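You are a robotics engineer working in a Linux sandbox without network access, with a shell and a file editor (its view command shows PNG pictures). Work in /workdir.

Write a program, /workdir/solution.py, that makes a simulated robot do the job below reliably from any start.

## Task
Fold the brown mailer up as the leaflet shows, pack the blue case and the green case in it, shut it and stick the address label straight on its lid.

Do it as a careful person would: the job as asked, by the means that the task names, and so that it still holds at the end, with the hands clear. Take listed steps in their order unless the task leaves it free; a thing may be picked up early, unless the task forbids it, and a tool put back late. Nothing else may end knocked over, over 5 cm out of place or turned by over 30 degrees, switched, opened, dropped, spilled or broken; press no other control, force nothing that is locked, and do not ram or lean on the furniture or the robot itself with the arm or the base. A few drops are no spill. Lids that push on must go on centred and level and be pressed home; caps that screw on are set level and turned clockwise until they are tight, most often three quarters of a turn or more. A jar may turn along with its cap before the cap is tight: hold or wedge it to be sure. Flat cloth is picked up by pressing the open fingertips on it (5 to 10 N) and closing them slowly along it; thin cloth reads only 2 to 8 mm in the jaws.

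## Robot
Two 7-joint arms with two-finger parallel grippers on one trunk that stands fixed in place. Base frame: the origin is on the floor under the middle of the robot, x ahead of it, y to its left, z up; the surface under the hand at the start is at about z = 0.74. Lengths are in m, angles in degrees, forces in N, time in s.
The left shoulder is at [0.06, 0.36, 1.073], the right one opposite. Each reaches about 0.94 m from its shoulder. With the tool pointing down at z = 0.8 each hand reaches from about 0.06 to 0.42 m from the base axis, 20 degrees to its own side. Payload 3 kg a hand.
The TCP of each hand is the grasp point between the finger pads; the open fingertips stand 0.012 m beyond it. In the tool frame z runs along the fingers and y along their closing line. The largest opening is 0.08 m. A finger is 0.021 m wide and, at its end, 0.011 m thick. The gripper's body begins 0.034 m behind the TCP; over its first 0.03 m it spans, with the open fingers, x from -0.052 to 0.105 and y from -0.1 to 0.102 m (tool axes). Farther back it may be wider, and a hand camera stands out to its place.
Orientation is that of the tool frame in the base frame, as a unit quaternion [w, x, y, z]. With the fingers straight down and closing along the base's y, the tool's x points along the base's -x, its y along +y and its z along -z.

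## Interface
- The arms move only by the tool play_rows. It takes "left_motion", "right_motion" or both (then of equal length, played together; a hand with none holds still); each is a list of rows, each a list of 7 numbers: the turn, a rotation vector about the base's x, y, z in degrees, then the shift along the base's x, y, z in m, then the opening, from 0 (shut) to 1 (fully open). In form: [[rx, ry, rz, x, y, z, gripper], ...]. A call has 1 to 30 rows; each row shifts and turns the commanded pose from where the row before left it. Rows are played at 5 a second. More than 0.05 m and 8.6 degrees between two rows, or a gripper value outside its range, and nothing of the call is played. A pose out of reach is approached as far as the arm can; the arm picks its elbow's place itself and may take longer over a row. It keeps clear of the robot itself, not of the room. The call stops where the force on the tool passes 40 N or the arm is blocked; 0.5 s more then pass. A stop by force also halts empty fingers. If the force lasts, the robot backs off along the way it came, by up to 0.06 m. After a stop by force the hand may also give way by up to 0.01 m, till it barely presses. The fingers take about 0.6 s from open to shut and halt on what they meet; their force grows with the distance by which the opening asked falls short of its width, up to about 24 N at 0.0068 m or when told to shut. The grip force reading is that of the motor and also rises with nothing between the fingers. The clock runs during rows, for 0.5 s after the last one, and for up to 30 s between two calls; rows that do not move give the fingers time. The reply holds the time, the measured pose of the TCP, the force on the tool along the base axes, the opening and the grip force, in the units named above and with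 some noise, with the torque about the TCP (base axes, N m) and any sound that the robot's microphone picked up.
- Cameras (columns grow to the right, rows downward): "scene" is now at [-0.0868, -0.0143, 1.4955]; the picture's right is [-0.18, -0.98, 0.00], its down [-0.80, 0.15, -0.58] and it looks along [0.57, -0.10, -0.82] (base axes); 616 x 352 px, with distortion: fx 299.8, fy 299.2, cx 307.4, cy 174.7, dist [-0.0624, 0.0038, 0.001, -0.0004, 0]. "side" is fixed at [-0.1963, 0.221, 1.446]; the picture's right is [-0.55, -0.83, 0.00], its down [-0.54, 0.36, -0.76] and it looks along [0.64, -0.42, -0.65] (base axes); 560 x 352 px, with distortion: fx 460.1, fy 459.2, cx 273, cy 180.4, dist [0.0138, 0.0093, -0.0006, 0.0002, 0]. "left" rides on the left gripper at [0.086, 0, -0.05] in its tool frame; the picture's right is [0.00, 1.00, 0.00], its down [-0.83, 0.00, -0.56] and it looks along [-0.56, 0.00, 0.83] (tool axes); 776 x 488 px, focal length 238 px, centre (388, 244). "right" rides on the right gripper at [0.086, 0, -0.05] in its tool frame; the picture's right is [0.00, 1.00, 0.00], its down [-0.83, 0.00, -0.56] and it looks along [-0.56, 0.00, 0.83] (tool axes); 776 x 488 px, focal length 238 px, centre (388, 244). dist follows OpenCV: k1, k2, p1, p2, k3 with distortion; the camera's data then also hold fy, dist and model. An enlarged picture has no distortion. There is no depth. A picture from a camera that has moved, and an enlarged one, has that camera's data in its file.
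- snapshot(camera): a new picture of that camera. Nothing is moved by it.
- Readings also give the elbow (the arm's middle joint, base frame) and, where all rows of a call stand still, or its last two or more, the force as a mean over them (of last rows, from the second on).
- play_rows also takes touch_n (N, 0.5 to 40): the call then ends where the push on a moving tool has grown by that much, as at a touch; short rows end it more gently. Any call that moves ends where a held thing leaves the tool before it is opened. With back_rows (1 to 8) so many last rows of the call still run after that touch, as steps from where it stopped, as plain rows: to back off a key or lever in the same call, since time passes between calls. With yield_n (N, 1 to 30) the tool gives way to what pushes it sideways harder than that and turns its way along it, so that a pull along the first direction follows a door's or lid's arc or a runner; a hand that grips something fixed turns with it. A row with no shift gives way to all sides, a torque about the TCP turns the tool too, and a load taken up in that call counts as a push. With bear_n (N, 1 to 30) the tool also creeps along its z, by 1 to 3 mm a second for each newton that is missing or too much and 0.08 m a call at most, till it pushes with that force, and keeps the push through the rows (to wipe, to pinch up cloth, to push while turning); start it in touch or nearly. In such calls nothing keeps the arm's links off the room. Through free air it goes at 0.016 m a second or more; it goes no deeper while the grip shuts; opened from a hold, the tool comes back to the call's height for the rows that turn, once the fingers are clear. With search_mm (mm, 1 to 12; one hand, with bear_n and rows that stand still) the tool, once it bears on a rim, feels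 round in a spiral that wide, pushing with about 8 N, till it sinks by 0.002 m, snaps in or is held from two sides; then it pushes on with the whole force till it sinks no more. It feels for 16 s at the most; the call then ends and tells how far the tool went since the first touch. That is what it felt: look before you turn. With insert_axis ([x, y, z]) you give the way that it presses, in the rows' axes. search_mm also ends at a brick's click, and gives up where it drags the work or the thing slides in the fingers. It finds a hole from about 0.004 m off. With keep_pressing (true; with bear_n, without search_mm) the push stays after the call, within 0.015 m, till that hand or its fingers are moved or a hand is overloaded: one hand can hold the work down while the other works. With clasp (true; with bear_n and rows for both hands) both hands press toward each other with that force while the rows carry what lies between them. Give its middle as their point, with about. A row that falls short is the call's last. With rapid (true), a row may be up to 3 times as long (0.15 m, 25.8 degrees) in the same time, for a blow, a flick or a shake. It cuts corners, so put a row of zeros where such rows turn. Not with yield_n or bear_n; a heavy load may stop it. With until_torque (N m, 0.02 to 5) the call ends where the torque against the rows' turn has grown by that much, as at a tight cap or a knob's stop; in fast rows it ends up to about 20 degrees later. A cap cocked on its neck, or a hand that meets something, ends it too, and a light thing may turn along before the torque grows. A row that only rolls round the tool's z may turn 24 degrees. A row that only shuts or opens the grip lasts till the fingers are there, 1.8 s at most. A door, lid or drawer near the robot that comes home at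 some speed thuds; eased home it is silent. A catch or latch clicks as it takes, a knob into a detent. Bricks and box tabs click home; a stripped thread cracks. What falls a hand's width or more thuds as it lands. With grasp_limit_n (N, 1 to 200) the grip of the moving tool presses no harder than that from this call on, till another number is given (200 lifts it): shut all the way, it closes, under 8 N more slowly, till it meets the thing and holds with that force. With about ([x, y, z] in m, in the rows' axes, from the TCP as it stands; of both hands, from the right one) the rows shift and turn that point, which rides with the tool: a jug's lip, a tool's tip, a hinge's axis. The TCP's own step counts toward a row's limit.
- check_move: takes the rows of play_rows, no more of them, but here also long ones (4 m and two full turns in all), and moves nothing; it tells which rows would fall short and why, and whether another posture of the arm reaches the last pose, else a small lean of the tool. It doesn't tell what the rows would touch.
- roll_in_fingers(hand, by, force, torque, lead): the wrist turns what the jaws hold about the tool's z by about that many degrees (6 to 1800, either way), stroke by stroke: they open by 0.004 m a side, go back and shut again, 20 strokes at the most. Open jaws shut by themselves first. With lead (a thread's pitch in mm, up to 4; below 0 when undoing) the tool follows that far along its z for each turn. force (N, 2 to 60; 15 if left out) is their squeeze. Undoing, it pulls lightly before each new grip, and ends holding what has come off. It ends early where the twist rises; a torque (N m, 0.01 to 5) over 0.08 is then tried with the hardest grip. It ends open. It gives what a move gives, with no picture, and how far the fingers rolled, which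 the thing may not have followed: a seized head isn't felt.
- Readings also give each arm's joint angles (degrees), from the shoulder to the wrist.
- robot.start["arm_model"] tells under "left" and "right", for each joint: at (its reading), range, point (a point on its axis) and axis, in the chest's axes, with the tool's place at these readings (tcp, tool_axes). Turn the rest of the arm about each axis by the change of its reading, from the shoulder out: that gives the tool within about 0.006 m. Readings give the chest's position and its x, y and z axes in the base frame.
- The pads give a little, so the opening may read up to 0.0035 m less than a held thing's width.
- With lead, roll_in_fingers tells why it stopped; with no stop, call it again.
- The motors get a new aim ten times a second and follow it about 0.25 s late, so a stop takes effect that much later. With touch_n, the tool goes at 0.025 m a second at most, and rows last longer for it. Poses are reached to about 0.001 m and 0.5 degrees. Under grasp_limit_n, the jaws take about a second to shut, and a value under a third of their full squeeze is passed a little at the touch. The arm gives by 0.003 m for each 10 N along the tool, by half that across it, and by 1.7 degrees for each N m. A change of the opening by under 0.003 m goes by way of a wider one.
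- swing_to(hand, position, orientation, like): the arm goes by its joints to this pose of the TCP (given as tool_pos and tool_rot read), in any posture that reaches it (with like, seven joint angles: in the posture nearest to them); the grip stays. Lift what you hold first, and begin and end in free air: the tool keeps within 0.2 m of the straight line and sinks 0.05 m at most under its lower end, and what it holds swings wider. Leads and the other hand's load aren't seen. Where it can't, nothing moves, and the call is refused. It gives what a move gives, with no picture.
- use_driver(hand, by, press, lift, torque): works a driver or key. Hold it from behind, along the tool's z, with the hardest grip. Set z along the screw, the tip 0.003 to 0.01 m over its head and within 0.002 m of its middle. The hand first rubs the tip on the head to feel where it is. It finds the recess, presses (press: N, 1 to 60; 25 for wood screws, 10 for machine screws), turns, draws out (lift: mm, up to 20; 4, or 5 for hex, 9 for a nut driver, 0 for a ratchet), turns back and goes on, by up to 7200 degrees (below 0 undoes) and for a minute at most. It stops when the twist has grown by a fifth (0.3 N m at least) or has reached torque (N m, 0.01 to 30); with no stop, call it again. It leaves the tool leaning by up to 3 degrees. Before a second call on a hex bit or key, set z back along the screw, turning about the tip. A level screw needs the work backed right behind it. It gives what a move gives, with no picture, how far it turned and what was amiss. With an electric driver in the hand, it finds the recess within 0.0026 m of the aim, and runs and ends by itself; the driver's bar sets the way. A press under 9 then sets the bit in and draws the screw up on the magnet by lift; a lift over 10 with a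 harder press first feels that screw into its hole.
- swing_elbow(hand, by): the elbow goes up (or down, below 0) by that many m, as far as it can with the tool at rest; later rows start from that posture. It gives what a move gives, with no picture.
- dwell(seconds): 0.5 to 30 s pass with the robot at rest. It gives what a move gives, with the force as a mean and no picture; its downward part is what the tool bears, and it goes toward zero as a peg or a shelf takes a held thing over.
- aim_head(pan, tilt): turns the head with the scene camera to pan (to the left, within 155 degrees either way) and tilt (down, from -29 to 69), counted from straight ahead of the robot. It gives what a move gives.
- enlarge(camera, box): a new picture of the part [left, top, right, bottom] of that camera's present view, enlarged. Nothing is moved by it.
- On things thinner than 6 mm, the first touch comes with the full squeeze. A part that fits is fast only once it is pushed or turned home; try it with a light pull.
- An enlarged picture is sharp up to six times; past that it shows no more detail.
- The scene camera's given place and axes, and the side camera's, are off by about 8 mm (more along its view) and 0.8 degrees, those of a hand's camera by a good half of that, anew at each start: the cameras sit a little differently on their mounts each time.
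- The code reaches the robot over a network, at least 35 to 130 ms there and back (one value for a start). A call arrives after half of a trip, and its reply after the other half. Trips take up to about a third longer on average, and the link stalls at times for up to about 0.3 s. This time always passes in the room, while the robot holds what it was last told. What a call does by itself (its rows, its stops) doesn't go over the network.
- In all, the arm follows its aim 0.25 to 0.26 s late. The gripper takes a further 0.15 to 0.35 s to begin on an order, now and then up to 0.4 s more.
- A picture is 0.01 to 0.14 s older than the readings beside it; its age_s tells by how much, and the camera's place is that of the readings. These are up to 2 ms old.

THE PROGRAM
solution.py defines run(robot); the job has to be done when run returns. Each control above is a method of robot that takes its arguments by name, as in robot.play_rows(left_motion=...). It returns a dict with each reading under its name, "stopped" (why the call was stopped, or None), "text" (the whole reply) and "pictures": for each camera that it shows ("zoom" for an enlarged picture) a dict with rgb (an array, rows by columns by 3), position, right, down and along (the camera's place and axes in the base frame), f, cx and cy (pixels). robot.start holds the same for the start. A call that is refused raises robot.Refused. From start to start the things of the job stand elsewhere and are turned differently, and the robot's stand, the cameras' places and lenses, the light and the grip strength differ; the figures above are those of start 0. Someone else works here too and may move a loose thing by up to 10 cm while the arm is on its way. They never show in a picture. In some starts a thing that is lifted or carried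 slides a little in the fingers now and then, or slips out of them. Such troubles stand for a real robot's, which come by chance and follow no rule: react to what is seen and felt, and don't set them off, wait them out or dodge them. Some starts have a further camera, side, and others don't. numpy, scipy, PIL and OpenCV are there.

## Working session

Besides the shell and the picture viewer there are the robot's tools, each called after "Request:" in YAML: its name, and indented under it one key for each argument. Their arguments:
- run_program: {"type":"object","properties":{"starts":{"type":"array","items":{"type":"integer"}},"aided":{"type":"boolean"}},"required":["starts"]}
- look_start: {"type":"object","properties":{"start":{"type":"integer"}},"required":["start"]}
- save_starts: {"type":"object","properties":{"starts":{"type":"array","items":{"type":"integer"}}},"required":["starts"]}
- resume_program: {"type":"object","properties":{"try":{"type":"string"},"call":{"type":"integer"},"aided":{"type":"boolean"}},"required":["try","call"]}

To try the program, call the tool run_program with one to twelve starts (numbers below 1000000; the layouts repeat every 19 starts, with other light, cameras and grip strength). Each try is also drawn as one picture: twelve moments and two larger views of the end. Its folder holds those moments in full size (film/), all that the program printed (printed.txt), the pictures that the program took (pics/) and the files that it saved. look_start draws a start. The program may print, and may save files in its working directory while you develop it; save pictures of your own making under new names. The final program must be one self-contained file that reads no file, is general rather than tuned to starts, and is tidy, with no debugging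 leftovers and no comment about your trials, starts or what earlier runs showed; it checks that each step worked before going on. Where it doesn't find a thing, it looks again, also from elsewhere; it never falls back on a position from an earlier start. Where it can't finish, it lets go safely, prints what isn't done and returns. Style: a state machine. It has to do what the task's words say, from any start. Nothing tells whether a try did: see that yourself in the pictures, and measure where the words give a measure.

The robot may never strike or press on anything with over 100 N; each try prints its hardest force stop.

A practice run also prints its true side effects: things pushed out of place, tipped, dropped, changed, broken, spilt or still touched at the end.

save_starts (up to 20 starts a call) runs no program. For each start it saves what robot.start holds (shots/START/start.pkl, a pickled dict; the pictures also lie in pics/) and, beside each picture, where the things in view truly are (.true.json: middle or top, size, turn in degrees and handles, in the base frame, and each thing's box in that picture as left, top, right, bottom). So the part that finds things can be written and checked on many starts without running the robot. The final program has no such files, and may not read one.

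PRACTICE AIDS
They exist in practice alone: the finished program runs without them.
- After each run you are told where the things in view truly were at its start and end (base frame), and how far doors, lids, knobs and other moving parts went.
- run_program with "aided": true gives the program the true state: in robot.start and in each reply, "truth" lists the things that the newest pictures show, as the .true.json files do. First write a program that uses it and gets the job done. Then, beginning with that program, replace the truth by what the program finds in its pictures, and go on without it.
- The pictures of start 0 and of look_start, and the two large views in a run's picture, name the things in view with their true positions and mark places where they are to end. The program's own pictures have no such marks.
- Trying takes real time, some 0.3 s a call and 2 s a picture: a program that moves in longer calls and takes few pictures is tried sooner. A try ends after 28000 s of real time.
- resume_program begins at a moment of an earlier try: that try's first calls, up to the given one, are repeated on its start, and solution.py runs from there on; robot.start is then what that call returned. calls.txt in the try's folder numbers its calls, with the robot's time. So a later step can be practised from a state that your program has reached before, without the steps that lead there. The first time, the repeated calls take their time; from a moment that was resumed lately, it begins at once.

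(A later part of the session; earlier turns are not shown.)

```bash
cd /workdir; ls; ls dev dev/p dev/old; wc -l dev/*.py; cat dev/core.py
```

```text
dev
pics
runs
shots
solution.py
start0
dev:
c1.py
clear.py
core.py
dbg.py
e32.py
fold.py
g.py
kin.py
lay.py
lib.py
m.py
mk.sh
mock.py
mont.py
old
ortho.py
p
pipe.py
pr.sh
shape.py
stub.py
t.py
t1.py

dev/old:
core.py
dbg.py
e1.py
e10.py
e11.py
e12.py
e13.py
e14.py
e15.py
e16.py
e17.py
e18.py
e19.py
e2.py
e20.py
e21.py
e22.py
e23.py
e24.py
e25.py
e26.py
e27.py
e28.py
e29.py
e3.py
e30.py
e31.py
e4.py
e5.py
e6.py
e7.py
e8.py
e9.py
fold.py
fold_old.py
fold_v2.py
fold_v3.py
kin.py
kin_v1.py
pipe.py
t.py
t1.py
t10.py
t11.py
t12.py
t13.py
t14.py
t2.py
t3.py
t4.py
t5.py
t6.py
t7.py
t8.py
t9.py

dev/p:
k1.py
k2.py
mats.pkl
o1.py
o2.py
o3.py
   12 dev/c1.py
   29 dev/clear.py
  235 dev/core.py
   72 dev/dbg.py
   42 dev/e32.py
  457 dev/fold.py
    8 dev/g.py
   98 dev/kin.py
   15 dev/lay.py
   90 dev/lib.py
    7 dev/m.py
  179 dev/mock.py
   16 dev/mont.py
   20 dev/ortho.py
   72 dev/pipe.py
   38 dev/shape.py
   23 dev/stub.py
   45 dev/t.py
   19 dev/t1.py
 1477 total
import re
from dataclasses import dataclass

import cv2
import numpy as np
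from scipy.optimize import least_squares
from scipy.spatial.transform import Rotation

MM = 1e-3
UP = np.array([0.0, 0.0, 1.0])
HANDS = ("left", "right")
FULL_OPENING = 80.0
TIP = 12.0      # mm from the TCP to the fingertips
GIVE = 0.3      # mm by which the arm gives for each newton along the tool
FINGER = 11.0   # mm, thickness of a fingertip


class Trouble(Exception):
    """A step did not go as it should."""


# ---------------------------------------------------------------- geometry

def vec(*values):
    return np.array(values, float)


def unit(v):
    return np.asarray(v, float) / np.linalg.norm(v)


def cos(degrees):
    return np.cos(np.radians(degrees))


def sin(degrees):
    return np.sin(np.radians(degrees))


def wrap(degrees, period=360):
    return (degrees + period / 2) % period - period / 2


def turn(axis, degrees):
    return Rotation.from_rotvec(unit(axis) * degrees, degrees=True).as_matrix()


def turn_between(start, end):
    return Rotation.from_matrix(end @ start.T).as_rotvec(degrees=True)


@dataclass
class Pose:
    """A hand: its TCP (m), its axes and its opening (mm)."""
    p: np.ndarray
    R: np.ndarray
    width: float

    def shifted(self, by):
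        return Pose(self.p + by, self.R, self.width)

    def raised(self, mm):
        return self.shifted(UP * mm * MM)

    def backed(self, mm):
        return self.shifted(-self.R[:, 2] * mm * MM)

    def opened(self, width):
        return Pose(self.p, self.R, width)

    def turned(self, axis, degrees, about):
        R = turn(axis, degrees)
        return Pose(about + R @ (self.p - about), R @ self.R, self.width)


@dataclass
class Site:
    """Axes on the table, in mm. With side = -1, x is mirrored, so one path serves both ends of the mailer."""
    origin: np.ndarray
    yaw: float
    side: int = 1

    def facing(self, side):
        return Site(self.origin, self.yaw, side)

    def vector(self, v):
        return turn(UP, self.yaw) @ (np.asarray(v, float) * [self.side, 1, 1])

    def point(self, at):
        return self.origin + self.vector(at) * MM

    def components(self, v):
        return (turn(UP, self.yaw).T @ v) * [self.side, 1, 1]

    def local(self, p):
        return self.components(p - self.origin) / MM

    def grip(self, at, along, camera, width, toward=None, by=0.0):
        """The pose with the fingers along `along` and the fingertips' middle at `at`.

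        With `toward`, it is the point `by` mm to that side on the closing line that lies at `at`.
        """
        z = unit(self.vector(along))
        y = unit(np.cross(z, self.vector(camera)))
        p = self.point(at) - z * TIP * MM
        if toward is not None:
            p = p - y * np.sign(y @ self.vector(toward)) * by * MM
        return Pose(p, np.column_stack([np.cross(y, z), y, z]), width)


DOWN, FRONT, BACK, INWARD, OUTWARD = vec(0, 0, -1), vec(0, -1, 0), vec(0, 1, 0), vec(-1, 0, 0), vec(1, 0, 0)


def leaning(toward, degrees):
    """The fingers' direction for a hand that leans over to that side."""
    return DOWN * cos(degrees) - unit(toward) * sin(degrees)


# ---------------------------------------------------------------- motion

class Hands:
    """Plays paths of poses and keeps track of what each hand was last told."""

    def __init__(self, robot):
        self.robot = robot
        self.reply = robot.start if "left_tool_pos" in robot.start else robot.dwell(seconds=0.5)
        self.aim = {hand: self.measured(hand) for hand in HANDS}
        self.arms = {hand: Arm(hand, robot.start["arm_model"][hand], self.reply) for hand in HANDS}
        self.heard = ""

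    def measured(self, hand):
        w, x, y, z = self.reply[hand + "_tool_rot"]
        return Pose(np.array(self.reply[hand + "_tool_pos"]), Rotation.from_quat([x, y, z, w]).as_matrix(),
                    self.width(hand))

    def width(self, hand):
        return float(np.clip(self.reply[hand + "_gripper_width"] / MM, 0, FULL_OPENING))

    def force(self, hand):
        return np.array(self.reply[hand + "_force"])

    def torque(self, hand):
        return np.array(self.reply[hand + "_ft_torque"])

    def joints(self, hand):
        return np.radians(self.reply[hand + "_joint angles"])

    def take_over(self, hand):
        self.aim[hand] = self.measured(hand).opened(self.aim[hand].width)

    def steps(self, paths, step, swing):
        """Cuts the hands' paths into equally many steps of at most `step` mm and `swing` degrees."""
        poses = {hand: [self.aim[hand]] for hand in paths}
        for goals in zip(*paths.values()):
            legs = [(done, done[-1], goal, turn_between(done[-1].R, goal.R)) for done, goal in zip(poses.values(), goals)]
            size = max(max(np.linalg.norm(goal.p - last.p) / MM / step, np.linalg.norm(spin) / swing) for _, last, goal, spin in legs)
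            count = max(1, int(np.ceil(size - 1e-6)))
            for done, last, goal, spin in legs:
                done += [Pose(last.p + (goal.p - last.p) * part, Rotation.from_rotvec(spin * part, degrees=True).as_matrix() @ last.R, goal.width)
                         for part in np.arange(1, count + 1) / count]
        return poses

    def play(self, paths, step=45, swing=8, rest=0, patience=4, **options):
        """Plays the hands' paths together. Returns why they were stopped, or None.

        Card that shifts in the fingers stops a call as if it had been dropped; `patience` is how often to go on then.
        """
        poses = {hand: path + path[-1:] * rest for hand, path in self.steps(paths, step, swing).items()}
        for first in range(0, len(next(iter(poses.values()))) - 1, 30):
            parts = {hand: path[first:first + 31] for hand, path in poses.items()}
            rows = {hand + "_motion": [np.r_[turn_between(a.R, b.R), b.p - a.p, np.clip(b.width / FULL_OPENING, 0, 1)].tolist()
                                       for a, b in zip(part, part[1:])] for hand, part in parts.items()}
            self.reply = self.robot.play_rows(**rows, **options)
            self.heard += self.reply["text"]
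            for hand, part in parts.items():
                self.aim[hand] = part[-1].shifted(self.aim[hand].p - part[0].p)
            stopped = self.reply["stopped"]
            if stopped or "out of reach" in self.reply["text"]:
                for hand in HANDS:
                    self.take_over(hand)
                row = re.search(r"in row (\d+)", stopped or "")
                if row and "left the tool" in stopped and patience:
                    return self.play({hand: path[first + int(row[1]):] for hand, path in poses.items()}, patience=patience - 1, **options)
                return stopped or "out of reach"
            for hand in paths if "bear_n" in options else ():
                aim = self.aim[hand]
                axis = vec(*options.get("insert_axis", aim.R[:, 2]))
                crept = (self.measured(hand).p - aim.p - GIVE * MM * self.force(hand)) @ axis
                self.aim[hand] = aim.shifted(axis * crept)
        return None

    def move_both(self, paths, **options):
        """Plays paths that have to run to their end."""
        stopped = self.play(paths, **options)
        if stopped:
            raise Trouble(f"the {' and '.join(paths)} hand was stopped: {stopped}")

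    def move(self, hand, *path, **options):
        self.move_both({hand: path}, **options)

    def swing(self, hand, pose, then):
        """Goes to a pose by the joints, into a posture from which the hand can go straight on to `then`."""
        arm, other = self.arms[hand], HANDS[hand == "left"]
        outward = vec(0, 1 if hand == "left" else -1, 0)

        def clear(start, end):
            return all(arm.wall_gap(q) > 5 and arm.gap(q, self.arms[other], self.joints(other)) > 35 for q in np.linspace(start, end, 12))

        for _, posture in arm.postures(then):
            for aside in (0, 0.07, -0.07, 0.14, -0.14):
                goal = pose.shifted(outward * aside)
                level = Pose(goal.p, self.aim[hand].R, self.aim[hand].width)
                angles = arm.follow(posture, goal)
                if angles is None or not clear(angles, angles):
                    continue
                if not clear(self.joints(hand), angles):
                    passing = arm.follow(self.joints(hand), level)
                    if passing is None or not clear(self.joints(hand), passing) or not clear(passing, angles):
                        continue
                    self.move(hand, level)
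                if self.swing_to(hand, goal, angles):
                    return self.move(hand, pose) if aside else None
        raise Trouble(f"the {hand} hand finds no way to its place")

    def swing_to(self, hand, pose, angles):
        x, y, z, w = Rotation.from_matrix(pose.R).as_quat()
        try:
            self.reply = self.robot.swing_to(hand=hand, position=pose.p.tolist(), orientation=[w, x, y, z], like=np.degrees(angles).tolist())
        except self.robot.Refused:
            return False
        self.aim[hand] = pose.opened(self.aim[hand].width)
        if self.reply["stopped"]:
            self.take_over(hand)
            raise Trouble(f"the {hand} hand was stopped: {self.reply['stopped']}")
        return True
```

```bash
cd /workdir; cat dev/kin.py dev/shape.py
```

```text
class Arm:
    """Kinematics of one arm, used to choose postures with the elbow up, off the joints' limits and off the wall."""

    EASY = np.radians([0, 0, 25, 110, 0, 70, -45])
    WALL_MARGIN = 0.06

    def __init__(self, hand, model, reply):
        self.wall = -np.inf
        chest, axes = np.array(reply["chest position"]), np.array(reply["chest axes"]).T
        self.at = np.radians(model["at"])
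        self.low, self.high = np.radians(model["range"]).T
        self.points = chest + np.array(model["point"]) @ axes.T
        self.axes = np.array([unit(axes @ axis) for axis in model["axis"]])
        self.tcp = chest + axes @ model["tcp"]
        self.tool = Rotation.from_matrix(axes @ np.array(model["tool_axes"]).T).as_matrix()
        self.cover(1 if hand == "right" else -1)

    def cover(self, side):
        """Covers the arm with balls; each is moved by the joints before its link."""
        points, axes = self.points, self.axes
        wrist = points[5] - axes[5] * ((points[5] - points[4]) @ axes[5])
        forearm = axes[4] * np.sign(axes[4] @ (wrist - points[3]))
        bulge = axes[5] * side

        def tool(*at):
            return self.tcp + self.tool @ at

        rods = [(2, points[1], points[2], 0.06), (3, points[3] - 0.06 * axes[3], points[3] + 0.06 * axes[3], 0.06),
                (4, wrist - 0.33 * forearm, wrist - 0.2 * forearm, 0.06), (5, wrist - 0.2 * forearm + 0.07 * bulge, wrist + 0.085 * bulge, 0.045),
                (5, wrist + 0.06 * bulge, wrist, 0.052), (6, wrist, tool(0, 0, -0.21), 0.052), (7, tool(0, 0, -0.25), tool(0, 0, -0.13), 0.045),
                (7, tool(0, -0.078, -0.07), tool(0, 0.078, -0.07), 0.035), (7, tool(-0.038, 0, -0.065), tool(0.095, 0, -0.067), 0.02)]
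        self.links = np.repeat([link for link, *_ in rods], 7)
        self.centres = np.vstack([np.linspace(a, b, 7) for _, a, b, _ in rods])
        self.radii = np.repeat([radius for *_, radius in rods], 7)

    def chain(self, q):
        """The tool's pose, the balls' centres, and the joints' points and axes at these angles."""
        turns, shifts = [np.eye(3)], [np.zeros(3)]
        for point, step in zip(self.points, Rotation.from_rotvec(self.axes * (q - self.at)[:, None]).as_matrix()):
            shifts.append(shifts[-1] + turns[-1] @ (point - step @ point))
            turns.append(turns[-1] @ step)
        turns, shifts = np.array(turns), np.array(shifts)
        return (Pose(turns[7] @ self.tcp + shifts[7], turns[7] @ self.tool, 0),
                np.einsum("nij,nj->ni", turns[self.links], self.centres) + shifts[self.links],
                np.einsum("nij,nj->ni", turns[:7], self.points) + shifts[:7], np.einsum("nij,nj->ni", turns[:7], self.axes))

    def balls(self, q):
        return self.chain(q)[1]

    def solve(self, pose, seed):
        """Returns (cost, joint angles) of a comfortable posture near `seed`; the cost is infinite out of reach."""
        weights = np.diag([0.15, 0.1, 0.6, 0, 0.25, 0.1, 0.15])
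        margin = np.radians(25)
        moved = (np.arange(7) < self.links[:, None]) & (self.links[:, None] < 7)

        def walled(balls):
            return np.maximum(0, self.wall + self.WALL_MARGIN + self.radii - balls[:, 1]) * (self.links < 7)

        def residuals(q):
            tool, balls, _, _ = self.chain(q)
            crowded = np.maximum(0, margin - np.minimum(q - self.low, self.high - q))
            return np.r_[(tool.p - pose.p) * 300, np.radians(turn_between(pose.R, tool.R)) * 60, weights @ (q - self.EASY), 3 * crowded, 15 * walled(balls)]

        def slopes(q):
            tool, balls, points, axes = self.chain(q)
            crowded = 1.0 * (self.high - q < margin) - 1.0 * (q - self.low < margin)
            sideways = np.cross(axes, balls[:, None] - points)[..., 1] * moved * (walled(balls) > 0)[:, None]
            return np.vstack([np.cross(axes, tool.p - points).T * 300, axes.T * 60, weights, 3 * np.diag(crowded), -15 * sideways])

        fit = least_squares(residuals, np.clip(seed, self.low + 0.02, self.high - 0.02), slopes,
                            bounds=(self.low + 0.01, self.high - 0.01), max_nfev=60, ftol=1e-4)
        return (fit.cost if np.linalg.norm(fit.fun[:6]) < 0.5 else np.inf), fit.x

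    def postures(self, pose):
        """The postures that reach the pose, as (cost, joint angles), the best first."""
        seeds = (np.radians([20, 20, 0, 110, twist, 55, roll]) for twist, roll in ((0, -140), (0, -45), (0, 60), (110, -45)))
        return sorted((found for found in (self.solve(pose, seed) for seed in seeds) if found[0] < np.inf), key=lambda found: found[0])

    def follow(self, q, pose):
        """The joint angles after going straight to the pose with the least motion, or None if that fails."""
        for _ in range(60):
            tool, _, points, axes = self.chain(q)
            error = np.r_[pose.p - tool.p, np.radians(turn_between(tool.R, pose.R)) / 4]
            size = np.linalg.norm(error)
            if size < MM:
                return q
            slopes = np.vstack([np.cross(axes, tool.p - points).T, axes.T / 4])
            q = np.clip(q + np.linalg.pinv(slopes) @ error * min(1, 0.02 / size), self.low + 0.05, self.high - 0.05)
        return None

    def wall_gap(self, q):
        return ((self.balls(q)[:, 1] - self.radii).min() - self.wall) / MM

    def gap(self, q, other, other_q):
        """The least distance to the other arm, in mm."""
        return (np.linalg.norm(self.balls(q)[:, None] - other.balls(other_q), axis=2) - self.radii[:, None] - other.radii).min() / MM


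# ---------------------------------------------------------------- the mailer (mm; x along the base, y toward the lid)

CARD = 3.0
HINGE_Z = CARD / 2
WALL_Y = 45.6        # front and back creases
WALL = 58.0          # height of the walls
RIM_Z = WALL + CARD
EAR_X = 80.0
SIDE_X = 83.2        # creases of the outer side walls
FLAP_X = 204.5       # ends of the side flaps
LID = 87.6
WING_X = 72.0
TUCK_Y = WALL_Y + WALL + LID
TUCK = 50.8
MIDDLE = (0, 30, 0)  # the flat blank needs least room when it turns about this point

LABEL_X = 19.0       # the label's place on the lid
LABEL_THIRD = 22.0   # the label bends at its thirds
FEEDER_Z = 75.0


@dataclass
class Flap:
    """A flap of the flat blank: a point of its crease, where it points and its length."""
    name: str
    crease: np.ndarray
    outward: np.ndarray
    length: float

    def at(self, out, up):
        return self.crease + self.outward * out + UP * up


FRONT_WALL = Flap("front wall", vec(60, -WALL_Y, 0), FRONT, WALL)
TUCK_FLAP = Flap("tuck flap", vec(8, TUCK_Y, 0), BACK, TUCK)
SIDE_FLAP = Flap("side flap", vec(FLAP_X - 60, 0, 0), OUTWARD, 63)
```

```bash
cd /workdir; cat dev/fold.py
```

```text
# ---------------------------------------------------------------- the moves of one hand

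CRUISE = 240.0  # height of the fingertips on the way
BITE = 22.0     # how far the fingers reach past a flap's edge
ROOF = 126.0    # bend of the tuck while the lid comes down
TIPPED = 28.0   # bend of the lid when the fingers take it


class Worker:
    """The moves are written for the right hand at the mailer's right end, and mirrored for the left hand."""

    def __init__(self, hands, eyes, hand):
        self.hands, self.eyes, self.hand = hands, eyes, hand
        self.side = 1 if hand == "right" else -1
        self.holding = None

    @property
    def site(self):
        return self.eyes.site.facing(self.side)

    @property
    def aim(self):
        return self.hands.aim[self.hand]

    @property
    def width(self):
        return self.hands.width(self.hand)

    def grip(self, *place):
        return self.site.grip(*place)

    def move(self, *path, **options):
        self.hands.move(self.hand, *path, **options)

    def bear(self, newtons, rest=3, toward=DOWN, **options):
        self.move(self.aim, rest=rest, bear_n=newtons, insert_axis=toward.tolist(), **options)

    def look(self):
        self.eyes.check_mailer()

    def overhead(self, pose):
        return pose.raised(max(0.0, CRUISE + TIP - self.site.local(pose.p)[2]))

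    def fly_over(self, pose):
        top = self.overhead(self.aim)
        self.move(top, top.opened(pose.width))
        self.hands.swing(self.hand, self.overhead(pose), pose)

    def travel(self, pose):
        self.fly_over(pose)
        self.move(pose)

    def land(self, pose):
        """Comes down to just over a pose and feels for the surface."""
        self.move(pose.raised(3), step=4, rest=2)
        self.bear(4, rest=5)

    # ---- holding

    HOLDS = {"base": ((70, 50, CARD + 4.4), leaning(OUTWARD, 30), OUTWARD, 76),
             "flap": ((138, 0, CARD + 4.4), leaning(OUTWARD, 30), OUTWARD, 64),
             "wall": ((68, -6, RIM_Z + 7), leaning(OUTWARD, 70) * cos(9) + BACK * sin(9), leaning(OUTWARD, 160), 46),
             "wall's front": ((68, -23, RIM_Z + 7), leaning(OUTWARD, 70) * cos(9) + BACK * sin(9), leaning(OUTWARD, 160), 20),
             "corner": ((69, -34, RIM_Z + 8), leaning(OUTWARD, 74), UP, 0)}

    def hold(self, part):
        """Pins the mailer down with the fingertips, unless they already do."""
        if self.holding == part and self.hands.force(self.hand)[2] > 12:
            return
        place, again = self.HOLDS[part], self.holding == part
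        self.let_go()
        if not again:
            self.fly_over(self.grip(*place))
            self.look()
            self.move(self.overhead(self.grip(*place).backed(40)))
        self.move(self.grip(*place).raised(16).backed(40))
        self.look()
        self.move(self.grip(*place).raised(16))
        self.holding = part
        self.land(self.grip(*place))
        self.bear(12, rest=2)
        self.bear(24, rest=4, keep_pressing=True)

    def let_go(self):
        if self.holding:
            self.holding = None
            self.move(self.aim.raised(20), self.aim.raised(20).backed(40))

    # ---- front and back walls

    def raise_flap(self, flap, camera, width, newtons):
        """Stands a flat flap up by its edge with one pad, so that it stays half raised."""
        length, lean = flap.length, np.degrees(5.0 / (width + FINGER))

        def beside():
            return self.grip(flap.at(length + 7, 1), leaning(flap.outward, lean), camera, width, flap.outward, width / 2)

        self.travel(beside().raised(40))
        self.look()
        self.move(beside().raised(17))
        self.land(beside())
        inward = self.site.vector(-flap.outward)
        self.move(self.aim.raised(GIVE * self.hands.force(self.hand)[2] + 0.5), rest=1)
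        for _ in range(4):
            before = self.hands.measured(self.hand).p
            self.bear(3.5, rest=6, toward=inward)
            if (self.hands.measured(self.hand).p - before) @ inward < 1.2 * MM:
                break
        self.bear(4)
        self.bear(newtons, rest=4, toward=inward)
        start = self.aim

        def arc(angle, beyond=0.0):
            radius = length + beyond
            return start.raised(radius * sin(angle)).shifted(inward * (length - radius * cos(angle)) * MM)

        self.move(*[arc(angle) for angle in (0.5, 1.2, 2.2, 3.5, 5, 7, 9, 11, 13, 16, 19, 22, 25, 28)], bear_n=newtons, insert_axis=inward.tolist())
        crept = (self.aim.p - arc(28).p) @ inward / MM
        if crept > 12:
            raise Trouble(f"the {flap.name} slipped off the finger")
        start = start.shifted(inward * crept * MM)
        self.move(*[arc(*stage) for stage in ((36, -0.5), (44, -1.5), (52, -2.5), (62, -3.5), (72, -4), (84, -4))], step=6)
        self.move(arc(70, 2), arc(55, 10), arc(55, 10).raised(15), step=20)

    def pinch_tuck(self):
        """Stands the half-raised tuck up with one pad and pinches it."""
        def pad(out, up, width=60):
            return self.grip(TUCK_FLAP.at(out, up + 1.5), leaning(OUTWARD, 10), OUTWARD, width, BACK, width / 2)

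        self.move(pad(TUCK + 6, 70))
        self.look()
        self.move(pad(TUCK + 6, 20))
        self.move(pad(TUCK + 6, 4), pad(TUCK - 2, 4), step=5)
        self.move(*[pad(TUCK * cos(a) - 1, TUCK * sin(a) - low) for a, low in ((26, 14), (34, 14), (42, 14), (50, 15), (60, 18))], step=5)
        self.move(*[pad(out, TUCK - BITE, width) for out, width in ((17, 52), (13, 44), (9, 36), (6, 28), (4, 20), (3, 12), (1, 2))], step=6)
        self.pinch("tuck flap")

    def pinch(self, name):
        self.move(self.aim.opened(0), rest=1)
        if not 0.5 < self.width < 5:
            raise Trouble(f"the {name} is not between the fingers")

    def draw_back_wall(self):
        """Draws lid and back wall over the base by the tuck, so that the wall stays standing."""
        def drawn(angle, radius=WALL + LID + 1):
            lean, reach = np.interp(angle, [70, 155], [0, 10]), TUCK - BITE - HINGE_Z
            return self.grip((TUCK_FLAP.crease[0], WALL_Y + radius * cos(angle) - reach * sin(lean), HINGE_Z + radius * sin(angle) + reach * cos(lean)),
                             turn(OUTWARD, lean) @ leaning(OUTWARD, 10), OUTWARD, 0)

        self.pinch_tuck()
        self.move(*[drawn(a) for a in range(10, 151, 10)], step=20, rest=1)
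        self.move(*[drawn(a, WALL + LID) for a in (135, 120, 100, 84)], step=30)
        self.move(self.aim.opened(40), rest=1)
        self.move(self.aim.raised(45))

    def outside(self, end, out, up, x=32):
        """The fingers' sides that far outside the crease of the back wall (`end` is 1) or of the front wall (-1)."""
        lean = np.interp(out, [-12, 2], [8, 22]) if end > 0 else 8
        return self.grip((x, end * (WALL_Y + 9 + out), up), leaning(BACK * end, lean), BACK * end, 10)

    def on_wall(self, end, angle, radius=42, x=32):
        return self.outside(end, radius * cos(angle) + HINGE_Z * sin(angle), HINGE_Z + radius * sin(angle) - HINGE_Z * cos(angle), x)

    def crease_wall(self, end):
        """Pushes the front or back wall far over the base, so that it springs back nearly upright."""
        away = self.outside(end, *((90, 45) if end > 0 else (62, 50)))
        self.travel(away)
        self.look()
        way = ((40, 38),) if end > 0 else ((62, 22), (58, 10), (50, 13), (44, 21), (36, 28), (26, 35))
        self.move(*[self.outside(end, *at) for at in way + ((14, 40),)], step=10)
        self.move(*[self.on_wall(end, *at) for at in ((90, 42), (105, 42), (120, 42), (135, 41), (143, 40), (149, 39))], step=8, rest=2)
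        self.bear(15)
        self.bear(26, rest=5)
        self.move(*[self.on_wall(end, a, 43) for a in (135, 120, 100, 80)], self.outside(end, 30, 45), away, step=20)

    def square_wall(self, end):
        """Pushes the front or back wall upright, so that its ear catches under the rolled side wall."""
        away = self.outside(end, 80 if end > 0 else 40, 46, 0)
        self.travel(away)
        self.look()
        self.move(self.on_wall(end, 64, 46, 0))
        self.move(self.on_wall(end, 78, 46, 0), self.on_wall(end, 87, 46, 0), step=4)
        self.bear(6, rest=8, toward=self.site.vector(FRONT * end))
        self.move(self.on_wall(end, 70, 46, 0), away, step=20)

    # ---- ears and side walls

    def fold_ear(self, end):
        """Sweeps an ear round with one finger, then squeezes it against its wall. `end` is 1 at the back, -1 at the front."""
        along, wall = leaning(OUTWARD, 67), WALL_Y + 6

        def finger(x, y):
            return self.grip((EAR_X + x, end * (wall + y), 36), along, UP, 46, FRONT * end, (46 + FINGER) / 2)

        def jaws(x, y, width):
            return self.grip((EAR_X + x, end * (wall + y), 36), along, UP, width)

        self.approach(finger(33, 32).backed(45))
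        self.look()
        self.move(finger(33, 32))
        self.move(*[finger(*at) for at in ((33, 12), (32, 2), (29, -6), (23, -13), (15, -18), (6, -19), (-4, -18), (-15, -15))], step=7)
        self.move(*[jaws(-15, y, width) for y, width in ((6, 32), (1, 22), (-2, 14), (-3, 9))], rest=4)
        self.move(*[jaws(*at) for at in ((-15, -6, 26), (-13, -10, 42), (-6, -12, 52), (10, -12, 52))], step=6)
        self.move(self.aim.backed(65))

    def approach(self, pose):
        """Goes straight to a pose if the hand is already turned for it, else by way of the cruising height."""
        if np.linalg.norm(turn_between(self.aim.R, pose.R)) < 8 and np.linalg.norm(self.aim.p - pose.p) < 0.2:
            self.move(pose)
        else:
            self.travel(pose)

    def roll_side(self):
        """Rolls a half-raised side flap over the ears with one finger and presses its tab home. Tells whether it clicked."""
        def finger(x, z, width, lean):
            return self.grip((x, -6, z), leaning(OUTWARD, lean), FRONT, width, INWARD, width / 2 + FINGER)

        def behind(outer, bend, width, lean):
            """The inner finger behind the inner wall, 16 mm from its edge."""
            inner = outer + bend
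            edge = vec(SIDE_X, HINGE_Z) + HINGE_Z * vec(sin(inner), -cos(inner))
            edge += sum(length * vec(cos(a), sin(a)) for length, a in ((WALL, outer), (6.7, outer + bend / 2), (59.5, inner)))
            return finger(*edge - 16 * vec(cos(inner), sin(inner)), width, lean)

        self.move(finger(208, 80, 0, 8))
        self.look()
        self.move(finger(208, 25, 0, 8), step=25)
        self.move(*[finger(x, z, 0, lean) for x, z, lean in ((208, 13, 8), (199, 13, 11), (193, 19, 14), (186, 27, 16), (177, 34, 17), (166, 40, 17))], step=8)
        self.move(*[behind(*stage) for stage in ((6, 66, 0, 22), (18, 66, 0, 22), (30, 66, 0, 22), (40, 68, 20, 25), (52, 72, 50, 25), (65, 78, 74, 26))], step=12)
        self.move(*[behind(*stage) for stage in ((75, 82, 76, 27), (82, 86, 74, 28), (85, 89, 64, 28), (87, 92, 55, 27), (88, 95, 50, 25))], step=7)
        self.move(*[finger(*stage) for stage in ((33, 50, 46, 19), (33, 40, 44, 12), (32, 30, 44, 5), (32, 23, 44, 0))], step=5)
        return self.latch_side()

    def latch_side(self):
        """Squeezes the two side walls together while the palm presses on them."""
        def jaws(x, z, width):
            return self.grip((x, -6, z), DOWN, FRONT, width)

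        before = len(self.hands.heard)
        self.move(*[jaws(x, 23, width) for x, width in ((68, 38), (72, 31), (75, 24), (78, 17), (79, 13), (80, 0))], rest=1)
        for newtons in (14, 20, 24, 24):
            self.move(jaws(80, 20, 14), rest=1)
            self.bear(6, rest=4)
            self.bear(newtons, rest=4)
            self.move(self.aim.opened(9.5), rest=2, patience=1)
            self.move(self.aim.opened(14), rest=1)
            self.bear(23, rest=6)
            if "click" in self.hands.heard[before:]:
                break
        self.move(jaws(80, 23, 15), jaws(76, 23, 36), rest=1)
        self.move(jaws(66, 30, 60), jaws(62, 55, 70), jaws(62, 80, 70), step=10)
        return "click" in self.hands.heard[before:]

    # ---- cases

    def take_case(self, find):
        """Grips a case near its outer end and lifts it. `find` looks for it and gives its site."""
        def jaws(case, z, width=FULL_OPENING):
            return Site(case.origin, wrap(case.yaw + 90, 180) - 90, self.side).grip((30, 0, z), DOWN, OUTWARD, width)

        self.fly_over(jaws(find(), 0))
        self.move(jaws(find(), 70))
        case = find()
        self.move(jaws(case, 30))
        self.move(jaws(case, 6), step=10)
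        self.move(jaws(case, 6, 0), rest=2)
        self.move(self.aim.raised(40), step=10, patience=0)
        self.check_case()

    def check_case(self):
        if not 46 < self.width < 56:
            raise Trouble("the case is not between the fingers")

    def carry(self, *path, step=25):
        self.move(*path, step=step, patience=0)
        self.check_case()

    def park_case(self, place):
        def jaws(z, width=0):
            return place.facing(self.side).grip((30, 0, z), DOWN, OUTWARD, width)

        self.carry(jaws(46), jaws(18))
        self.move(jaws(7), step=4, patience=0)
        self.move(jaws(7, FULL_OPENING), rest=1)
        self.move(jaws(80, FULL_OPENING))

    def pack_case(self, dip, y):
        """Dips the held case into the box, free end first; the hand's body nudges the lid back."""
        def jaws(y, z, width=0, dip=dip):
            return self.grip((28, y, z), turn(OUTWARD, 10) @ leaning(OUTWARD, dip), OUTWARD, width)

        self.carry(self.aim.raised(90), jaws(-60, 130, dip=0).shifted(self.site.vector(OUTWARD) * 0.12), jaws(-60, 130, dip=0))
        self.look()
        self.carry(jaws(-55, 84, dip=0))
        self.carry(jaws(y, 80, dip=0), jaws(y, 70), step=8)
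        self.move(jaws(y, 54), step=4, patience=0)
        self.move(jaws(y, 54, 57), rest=2)
        self.move(jaws(y, 76, 57), jaws(-55, 84, 57), jaws(-55, 130, 57), step=15)

    # ---- lid

    def fold_wing(self):
        """Sweeps a wing of the lid round with one finger, then squeezes it flat on the lid."""
        along = leaning(OUTWARD, 67)

        def finger(x, y):
            return self.grip((WING_X + x, y, 104), along, UP, 56, FRONT, (56 + FINGER) / 2)

        def jaws(x, y, width):
            return self.grip((WING_X + x, y, 104), along, UP, width)

        def start():
            back, lid = self.eyes.slopes()
            return finger(35, WALL_Y + WALL * cos(back) + 50 * cos(lid) + 24)

        self.approach(start().backed(45))
        self.look()
        self.move(start())
        self.move(*[finger(*at) for at in ((35, 50), (35, 30), (34, 12), (30, 0))], step=9)
        self.move(*[finger(*at) for at in ((20, -4), (8, -2), (-8, 4), (-19, 14), (-26, 22))], step=7)
        self.move(*[jaws(-26, y, width) for y, width in ((50, 42), (47, 28), (45, 14), (45, 0))], rest=3)
        self.move(*[jaws(*at) for at in ((-26, 42, 26), (-22, 38, 48), (-10, 32, 70), (10, 32, 76))], step=6)
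        self.move(self.aim.backed(65))

    def crease_tuck(self):
        """Pinches the tuck of the open lid and bends it forward about its crease."""
        def jaws(slope, lean, width=0):
            reach = TUCK - BITE
            return self.grip((36, WALL_Y + (WALL + LID) * cos(slope) - reach * sin(lean), HINGE_Z + (WALL + LID) * sin(slope) + reach * cos(lean)),
                             leaning(FRONT, lean), OUTWARD, width)

        def slope():
            back, lid = self.eyes.slopes()
            return (WALL * back + LID * lid) / (WALL + LID)

        self.travel(jaws(slope(), 0, 80).raised(50))
        self.look()
        self.move(jaws(slope(), 0, 80).raised(50), jaws(slope(), 0, 80), step=20)
        self.pinch("tuck flap")
        taut = dict(bear_n=3, insert_axis=self.site.vector((0, cos(62), sin(62))).tolist())
        self.move(*[jaws(*stage) for stage in zip(np.linspace(slope(), 56, 10), np.linspace(0, 66, 10))], swing=4, **taut)
        self.move(jaws(64, 48), jaws(74, 40), jaws(78, 38))
        self.move(jaws(78, 38, 36), rest=1)
        self.move(self.aim.backed(45))

    def roof(self, back, lid, tuck, lean=None, rear=False):
        """The pose with one fingertip on the lid and one on the tuck; `back` and `lid` are the slopes of back wall and lid.

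        With `lean`, only one of them touches.
        """
        def along(angle):
            return vec(0, cos(angle), sin(angle))

        ridge = vec(36, WALL_Y, HINGE_Z) + WALL * along(back) + LID * along(lid)
        behind = ridge - 28 * along(lid) + HINGE_Z * along(lid - 90)
        before = ridge + 33 * along(lid + tuck) + HINGE_Z * along(lid + tuck - 90)
        if lean is not None:
            return self.grip(behind if rear else before, leaning(FRONT, lean), OUTWARD, 52, BACK if rear else FRONT, 26)
        return self.grip((behind + before) / 2, np.cross(behind - before, OUTWARD), OUTWARD, np.linalg.norm(behind - before))

    def tip_lid(self):
        """Pushes the lid forward by its tuck and bends the tuck in, till both lie between the fingertips."""
        self.move(self.aim.raised(45).opened(52))
        self.look()
        (back, lid), tuck = self.eyes.slopes(), self.eyes.angles["tuck flap"]
        start, tipped = self.roof(back, lid - 8, tuck, -25), back + TIPPED
        self.move(start.raised(45), start.raised(8))
        self.move(*[self.roof(back, *stage) for stage in ((lid - 2, tuck, -25), (tipped - 8, tuck + 8, -25), (tipped - 2, tuck + 18, -22))], step=7)
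        self.move(*[self.roof(back, tipped, *stage) for stage in ((76, -16), (87, -8), (97, 0), (107, 4))], step=5, swing=4)
        self.move(self.roof(back, tipped, 110), self.roof(back, tipped + 3, ROOF), rest=2)
        return back

    def tuck_in(self, back):
        """Takes the lid down till the tuck is behind the front wall, then presses it home."""
        self.move(*[self.roof(back, lid, ROOF) for lid in np.linspace(back + TIPPED + 3, 144, 8)], step=5, swing=3)
        self.move(*[self.roof(back, lid, ROOF) for lid in (150, 155)], step=4, swing=3)
        self.move(*[self.roof(back, lid, 90, lean, True) for lid, lean in ((158, 30), (162, 18), (168, 3), (173, -6), (178, -12))], step=4, swing=3)
        self.bear(8, rest=8)
        self.move(self.aim.raised(15), step=4)
        self.move(self.aim.raised(60))

    # ---- label

    @staticmethod
    def pad_at(site, y, z, beyond, pitch, skew, width):
        """The pose in which the point `beyond` mm past the near fingertip lies at (0, y, z); `skew` swings the hand to the left."""
        across, down = vec(0, sin(pitch), cos(pitch)), vec(0, cos(pitch), -sin(pitch))
        return site.grip(vec(0, y, z) - beyond * down, turn(across, -skew) @ down, INWARD, width, -across, width / 2)

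    def take_label(self, find):
        """Bends the label's free end up with one pad, pinches it and peels it off. Returns the hand's skew."""
        arm = self.hands.arms[self.hand]

        def lifted(label, skew, angle=0, width=60):
            return self.pad_at(label, -LABEL_THIRD * (0.5 + cos(angle)), FEEDER_Z + LABEL_THIRD * sin(angle), -15, 60, skew, width)

        def beside(label, skew):
            return lifted(label, skew).shifted(lifted(label, skew, 0, 44).p - lifted(label, skew).p)

        def cost(skew):
            return min((effort + max(0, 30 - arm.wall_gap(q)) / 10 + skew / 50 for effort, q in arm.postures(beside(label, skew))), default=np.inf)

        label = find()
        skew = min((0, 10, 20, 30), key=cost)
        top = self.overhead(self.aim)
        self.move(top, top.opened(60))
        self.hands.swing(self.hand, beside(label, skew).backed(30).raised(45), beside(label, skew))
        self.move(beside(find(), skew).backed(30).raised(10))
        label = find()
        self.move(beside(label, skew).backed(25), beside(label, skew), step=8, rest=1)
        for angle, width in ((0, 44), (20, 30), (40, 16), (60, 0)):
            self.move(lifted(label, skew, angle, width), rest=1, patience=0)
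        self.move(*[self.aim.shifted(label.vector(by) * MM) for by in ((0, 4, 22), (0, 10, 60))], step=5, patience=0)
        return skew

    def lay_label(self, skew):
        """Lays the label's far end on the lid, pins it with one finger and draws the other off the glue."""
        def bend_at(height, pitch=60, width=0):
            return self.pad_at(Site(self.site.point((LABEL_X, 0, 0)), self.site.yaw), -LABEL_THIRD / 2, RIM_Z + height, 7, pitch, skew, width)

        self.move(self.aim.shifted(vec(0, 0.04, 0.03)), patience=0)
        self.hands.swing(self.hand, bend_at(110), bend_at(14, 90))
        self.look()
        self.move(bend_at(110), bend_at(60), step=15, patience=0)
        self.look()
        self.move(bend_at(48), bend_at(25), bend_at(16, 72), bend_at(14, 90), bend_at(14, 110), step=5, swing=5, patience=0)
        self.move(bend_at(14, 110, 22), rest=2)
        self.bear(3, rest=8)
        self.bear(9, rest=4)
        away = -self.site.vector((0, sin(110), cos(110))) * MM
        for width in (30, 38, 48, 60):
            self.move(self.aim.shifted(away * (width - self.aim.width) / 2).opened(width), rest=2, bear_n=9, insert_axis=DOWN.tolist())
        self.move(self.aim.raised(40), step=5)

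    def press_label(self, label):
        """Presses the label down all over with the shut fingertips."""
        for y in (0, -LABEL_THIRD, LABEL_THIRD):
            for x in (-12, 12):
                pose = label.grip((x, y, RIM_Z), DOWN, INWARD, 0)
                self.move(pose.raised(14), step=20, rest=1)
                self.land(pose)
                self.bear(10)
                self.move(pose.raised(14))
        self.move(self.aim.raised(60))


def drag(hands, site, places, shift, by):
    """Presses shut fingertips on the blank at these places from its middle, and shifts and turns them about it."""
    poses = {worker.hand: Site(site.point(MIDDLE) + place, 0).grip((0, 0, CARD), DOWN, vec(0, -worker.side, 0), 0) for worker, place in places.items()}
    hands.move_both({hand: [pose.raised(40), pose.raised(16)] for hand, pose in poses.items()})
    hands.move_both({hand: [pose.raised(3)] for hand, pose in poses.items()}, step=4, rest=2)
    hands.move_both({hand: [hands.aim[hand]] for hand in poses}, rest=5, bear_n=4)
    hands.play({worker.hand: [worker.aim.shifted(shift * part + turn(UP, by * part) @ place - place) for part in np.linspace(0, 1, 9)]
                for worker, place in places.items()}, step=3, bear_n=8)
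    hands.move_both({hand: [hands.aim[hand].raised(40)] for hand in poses})
```

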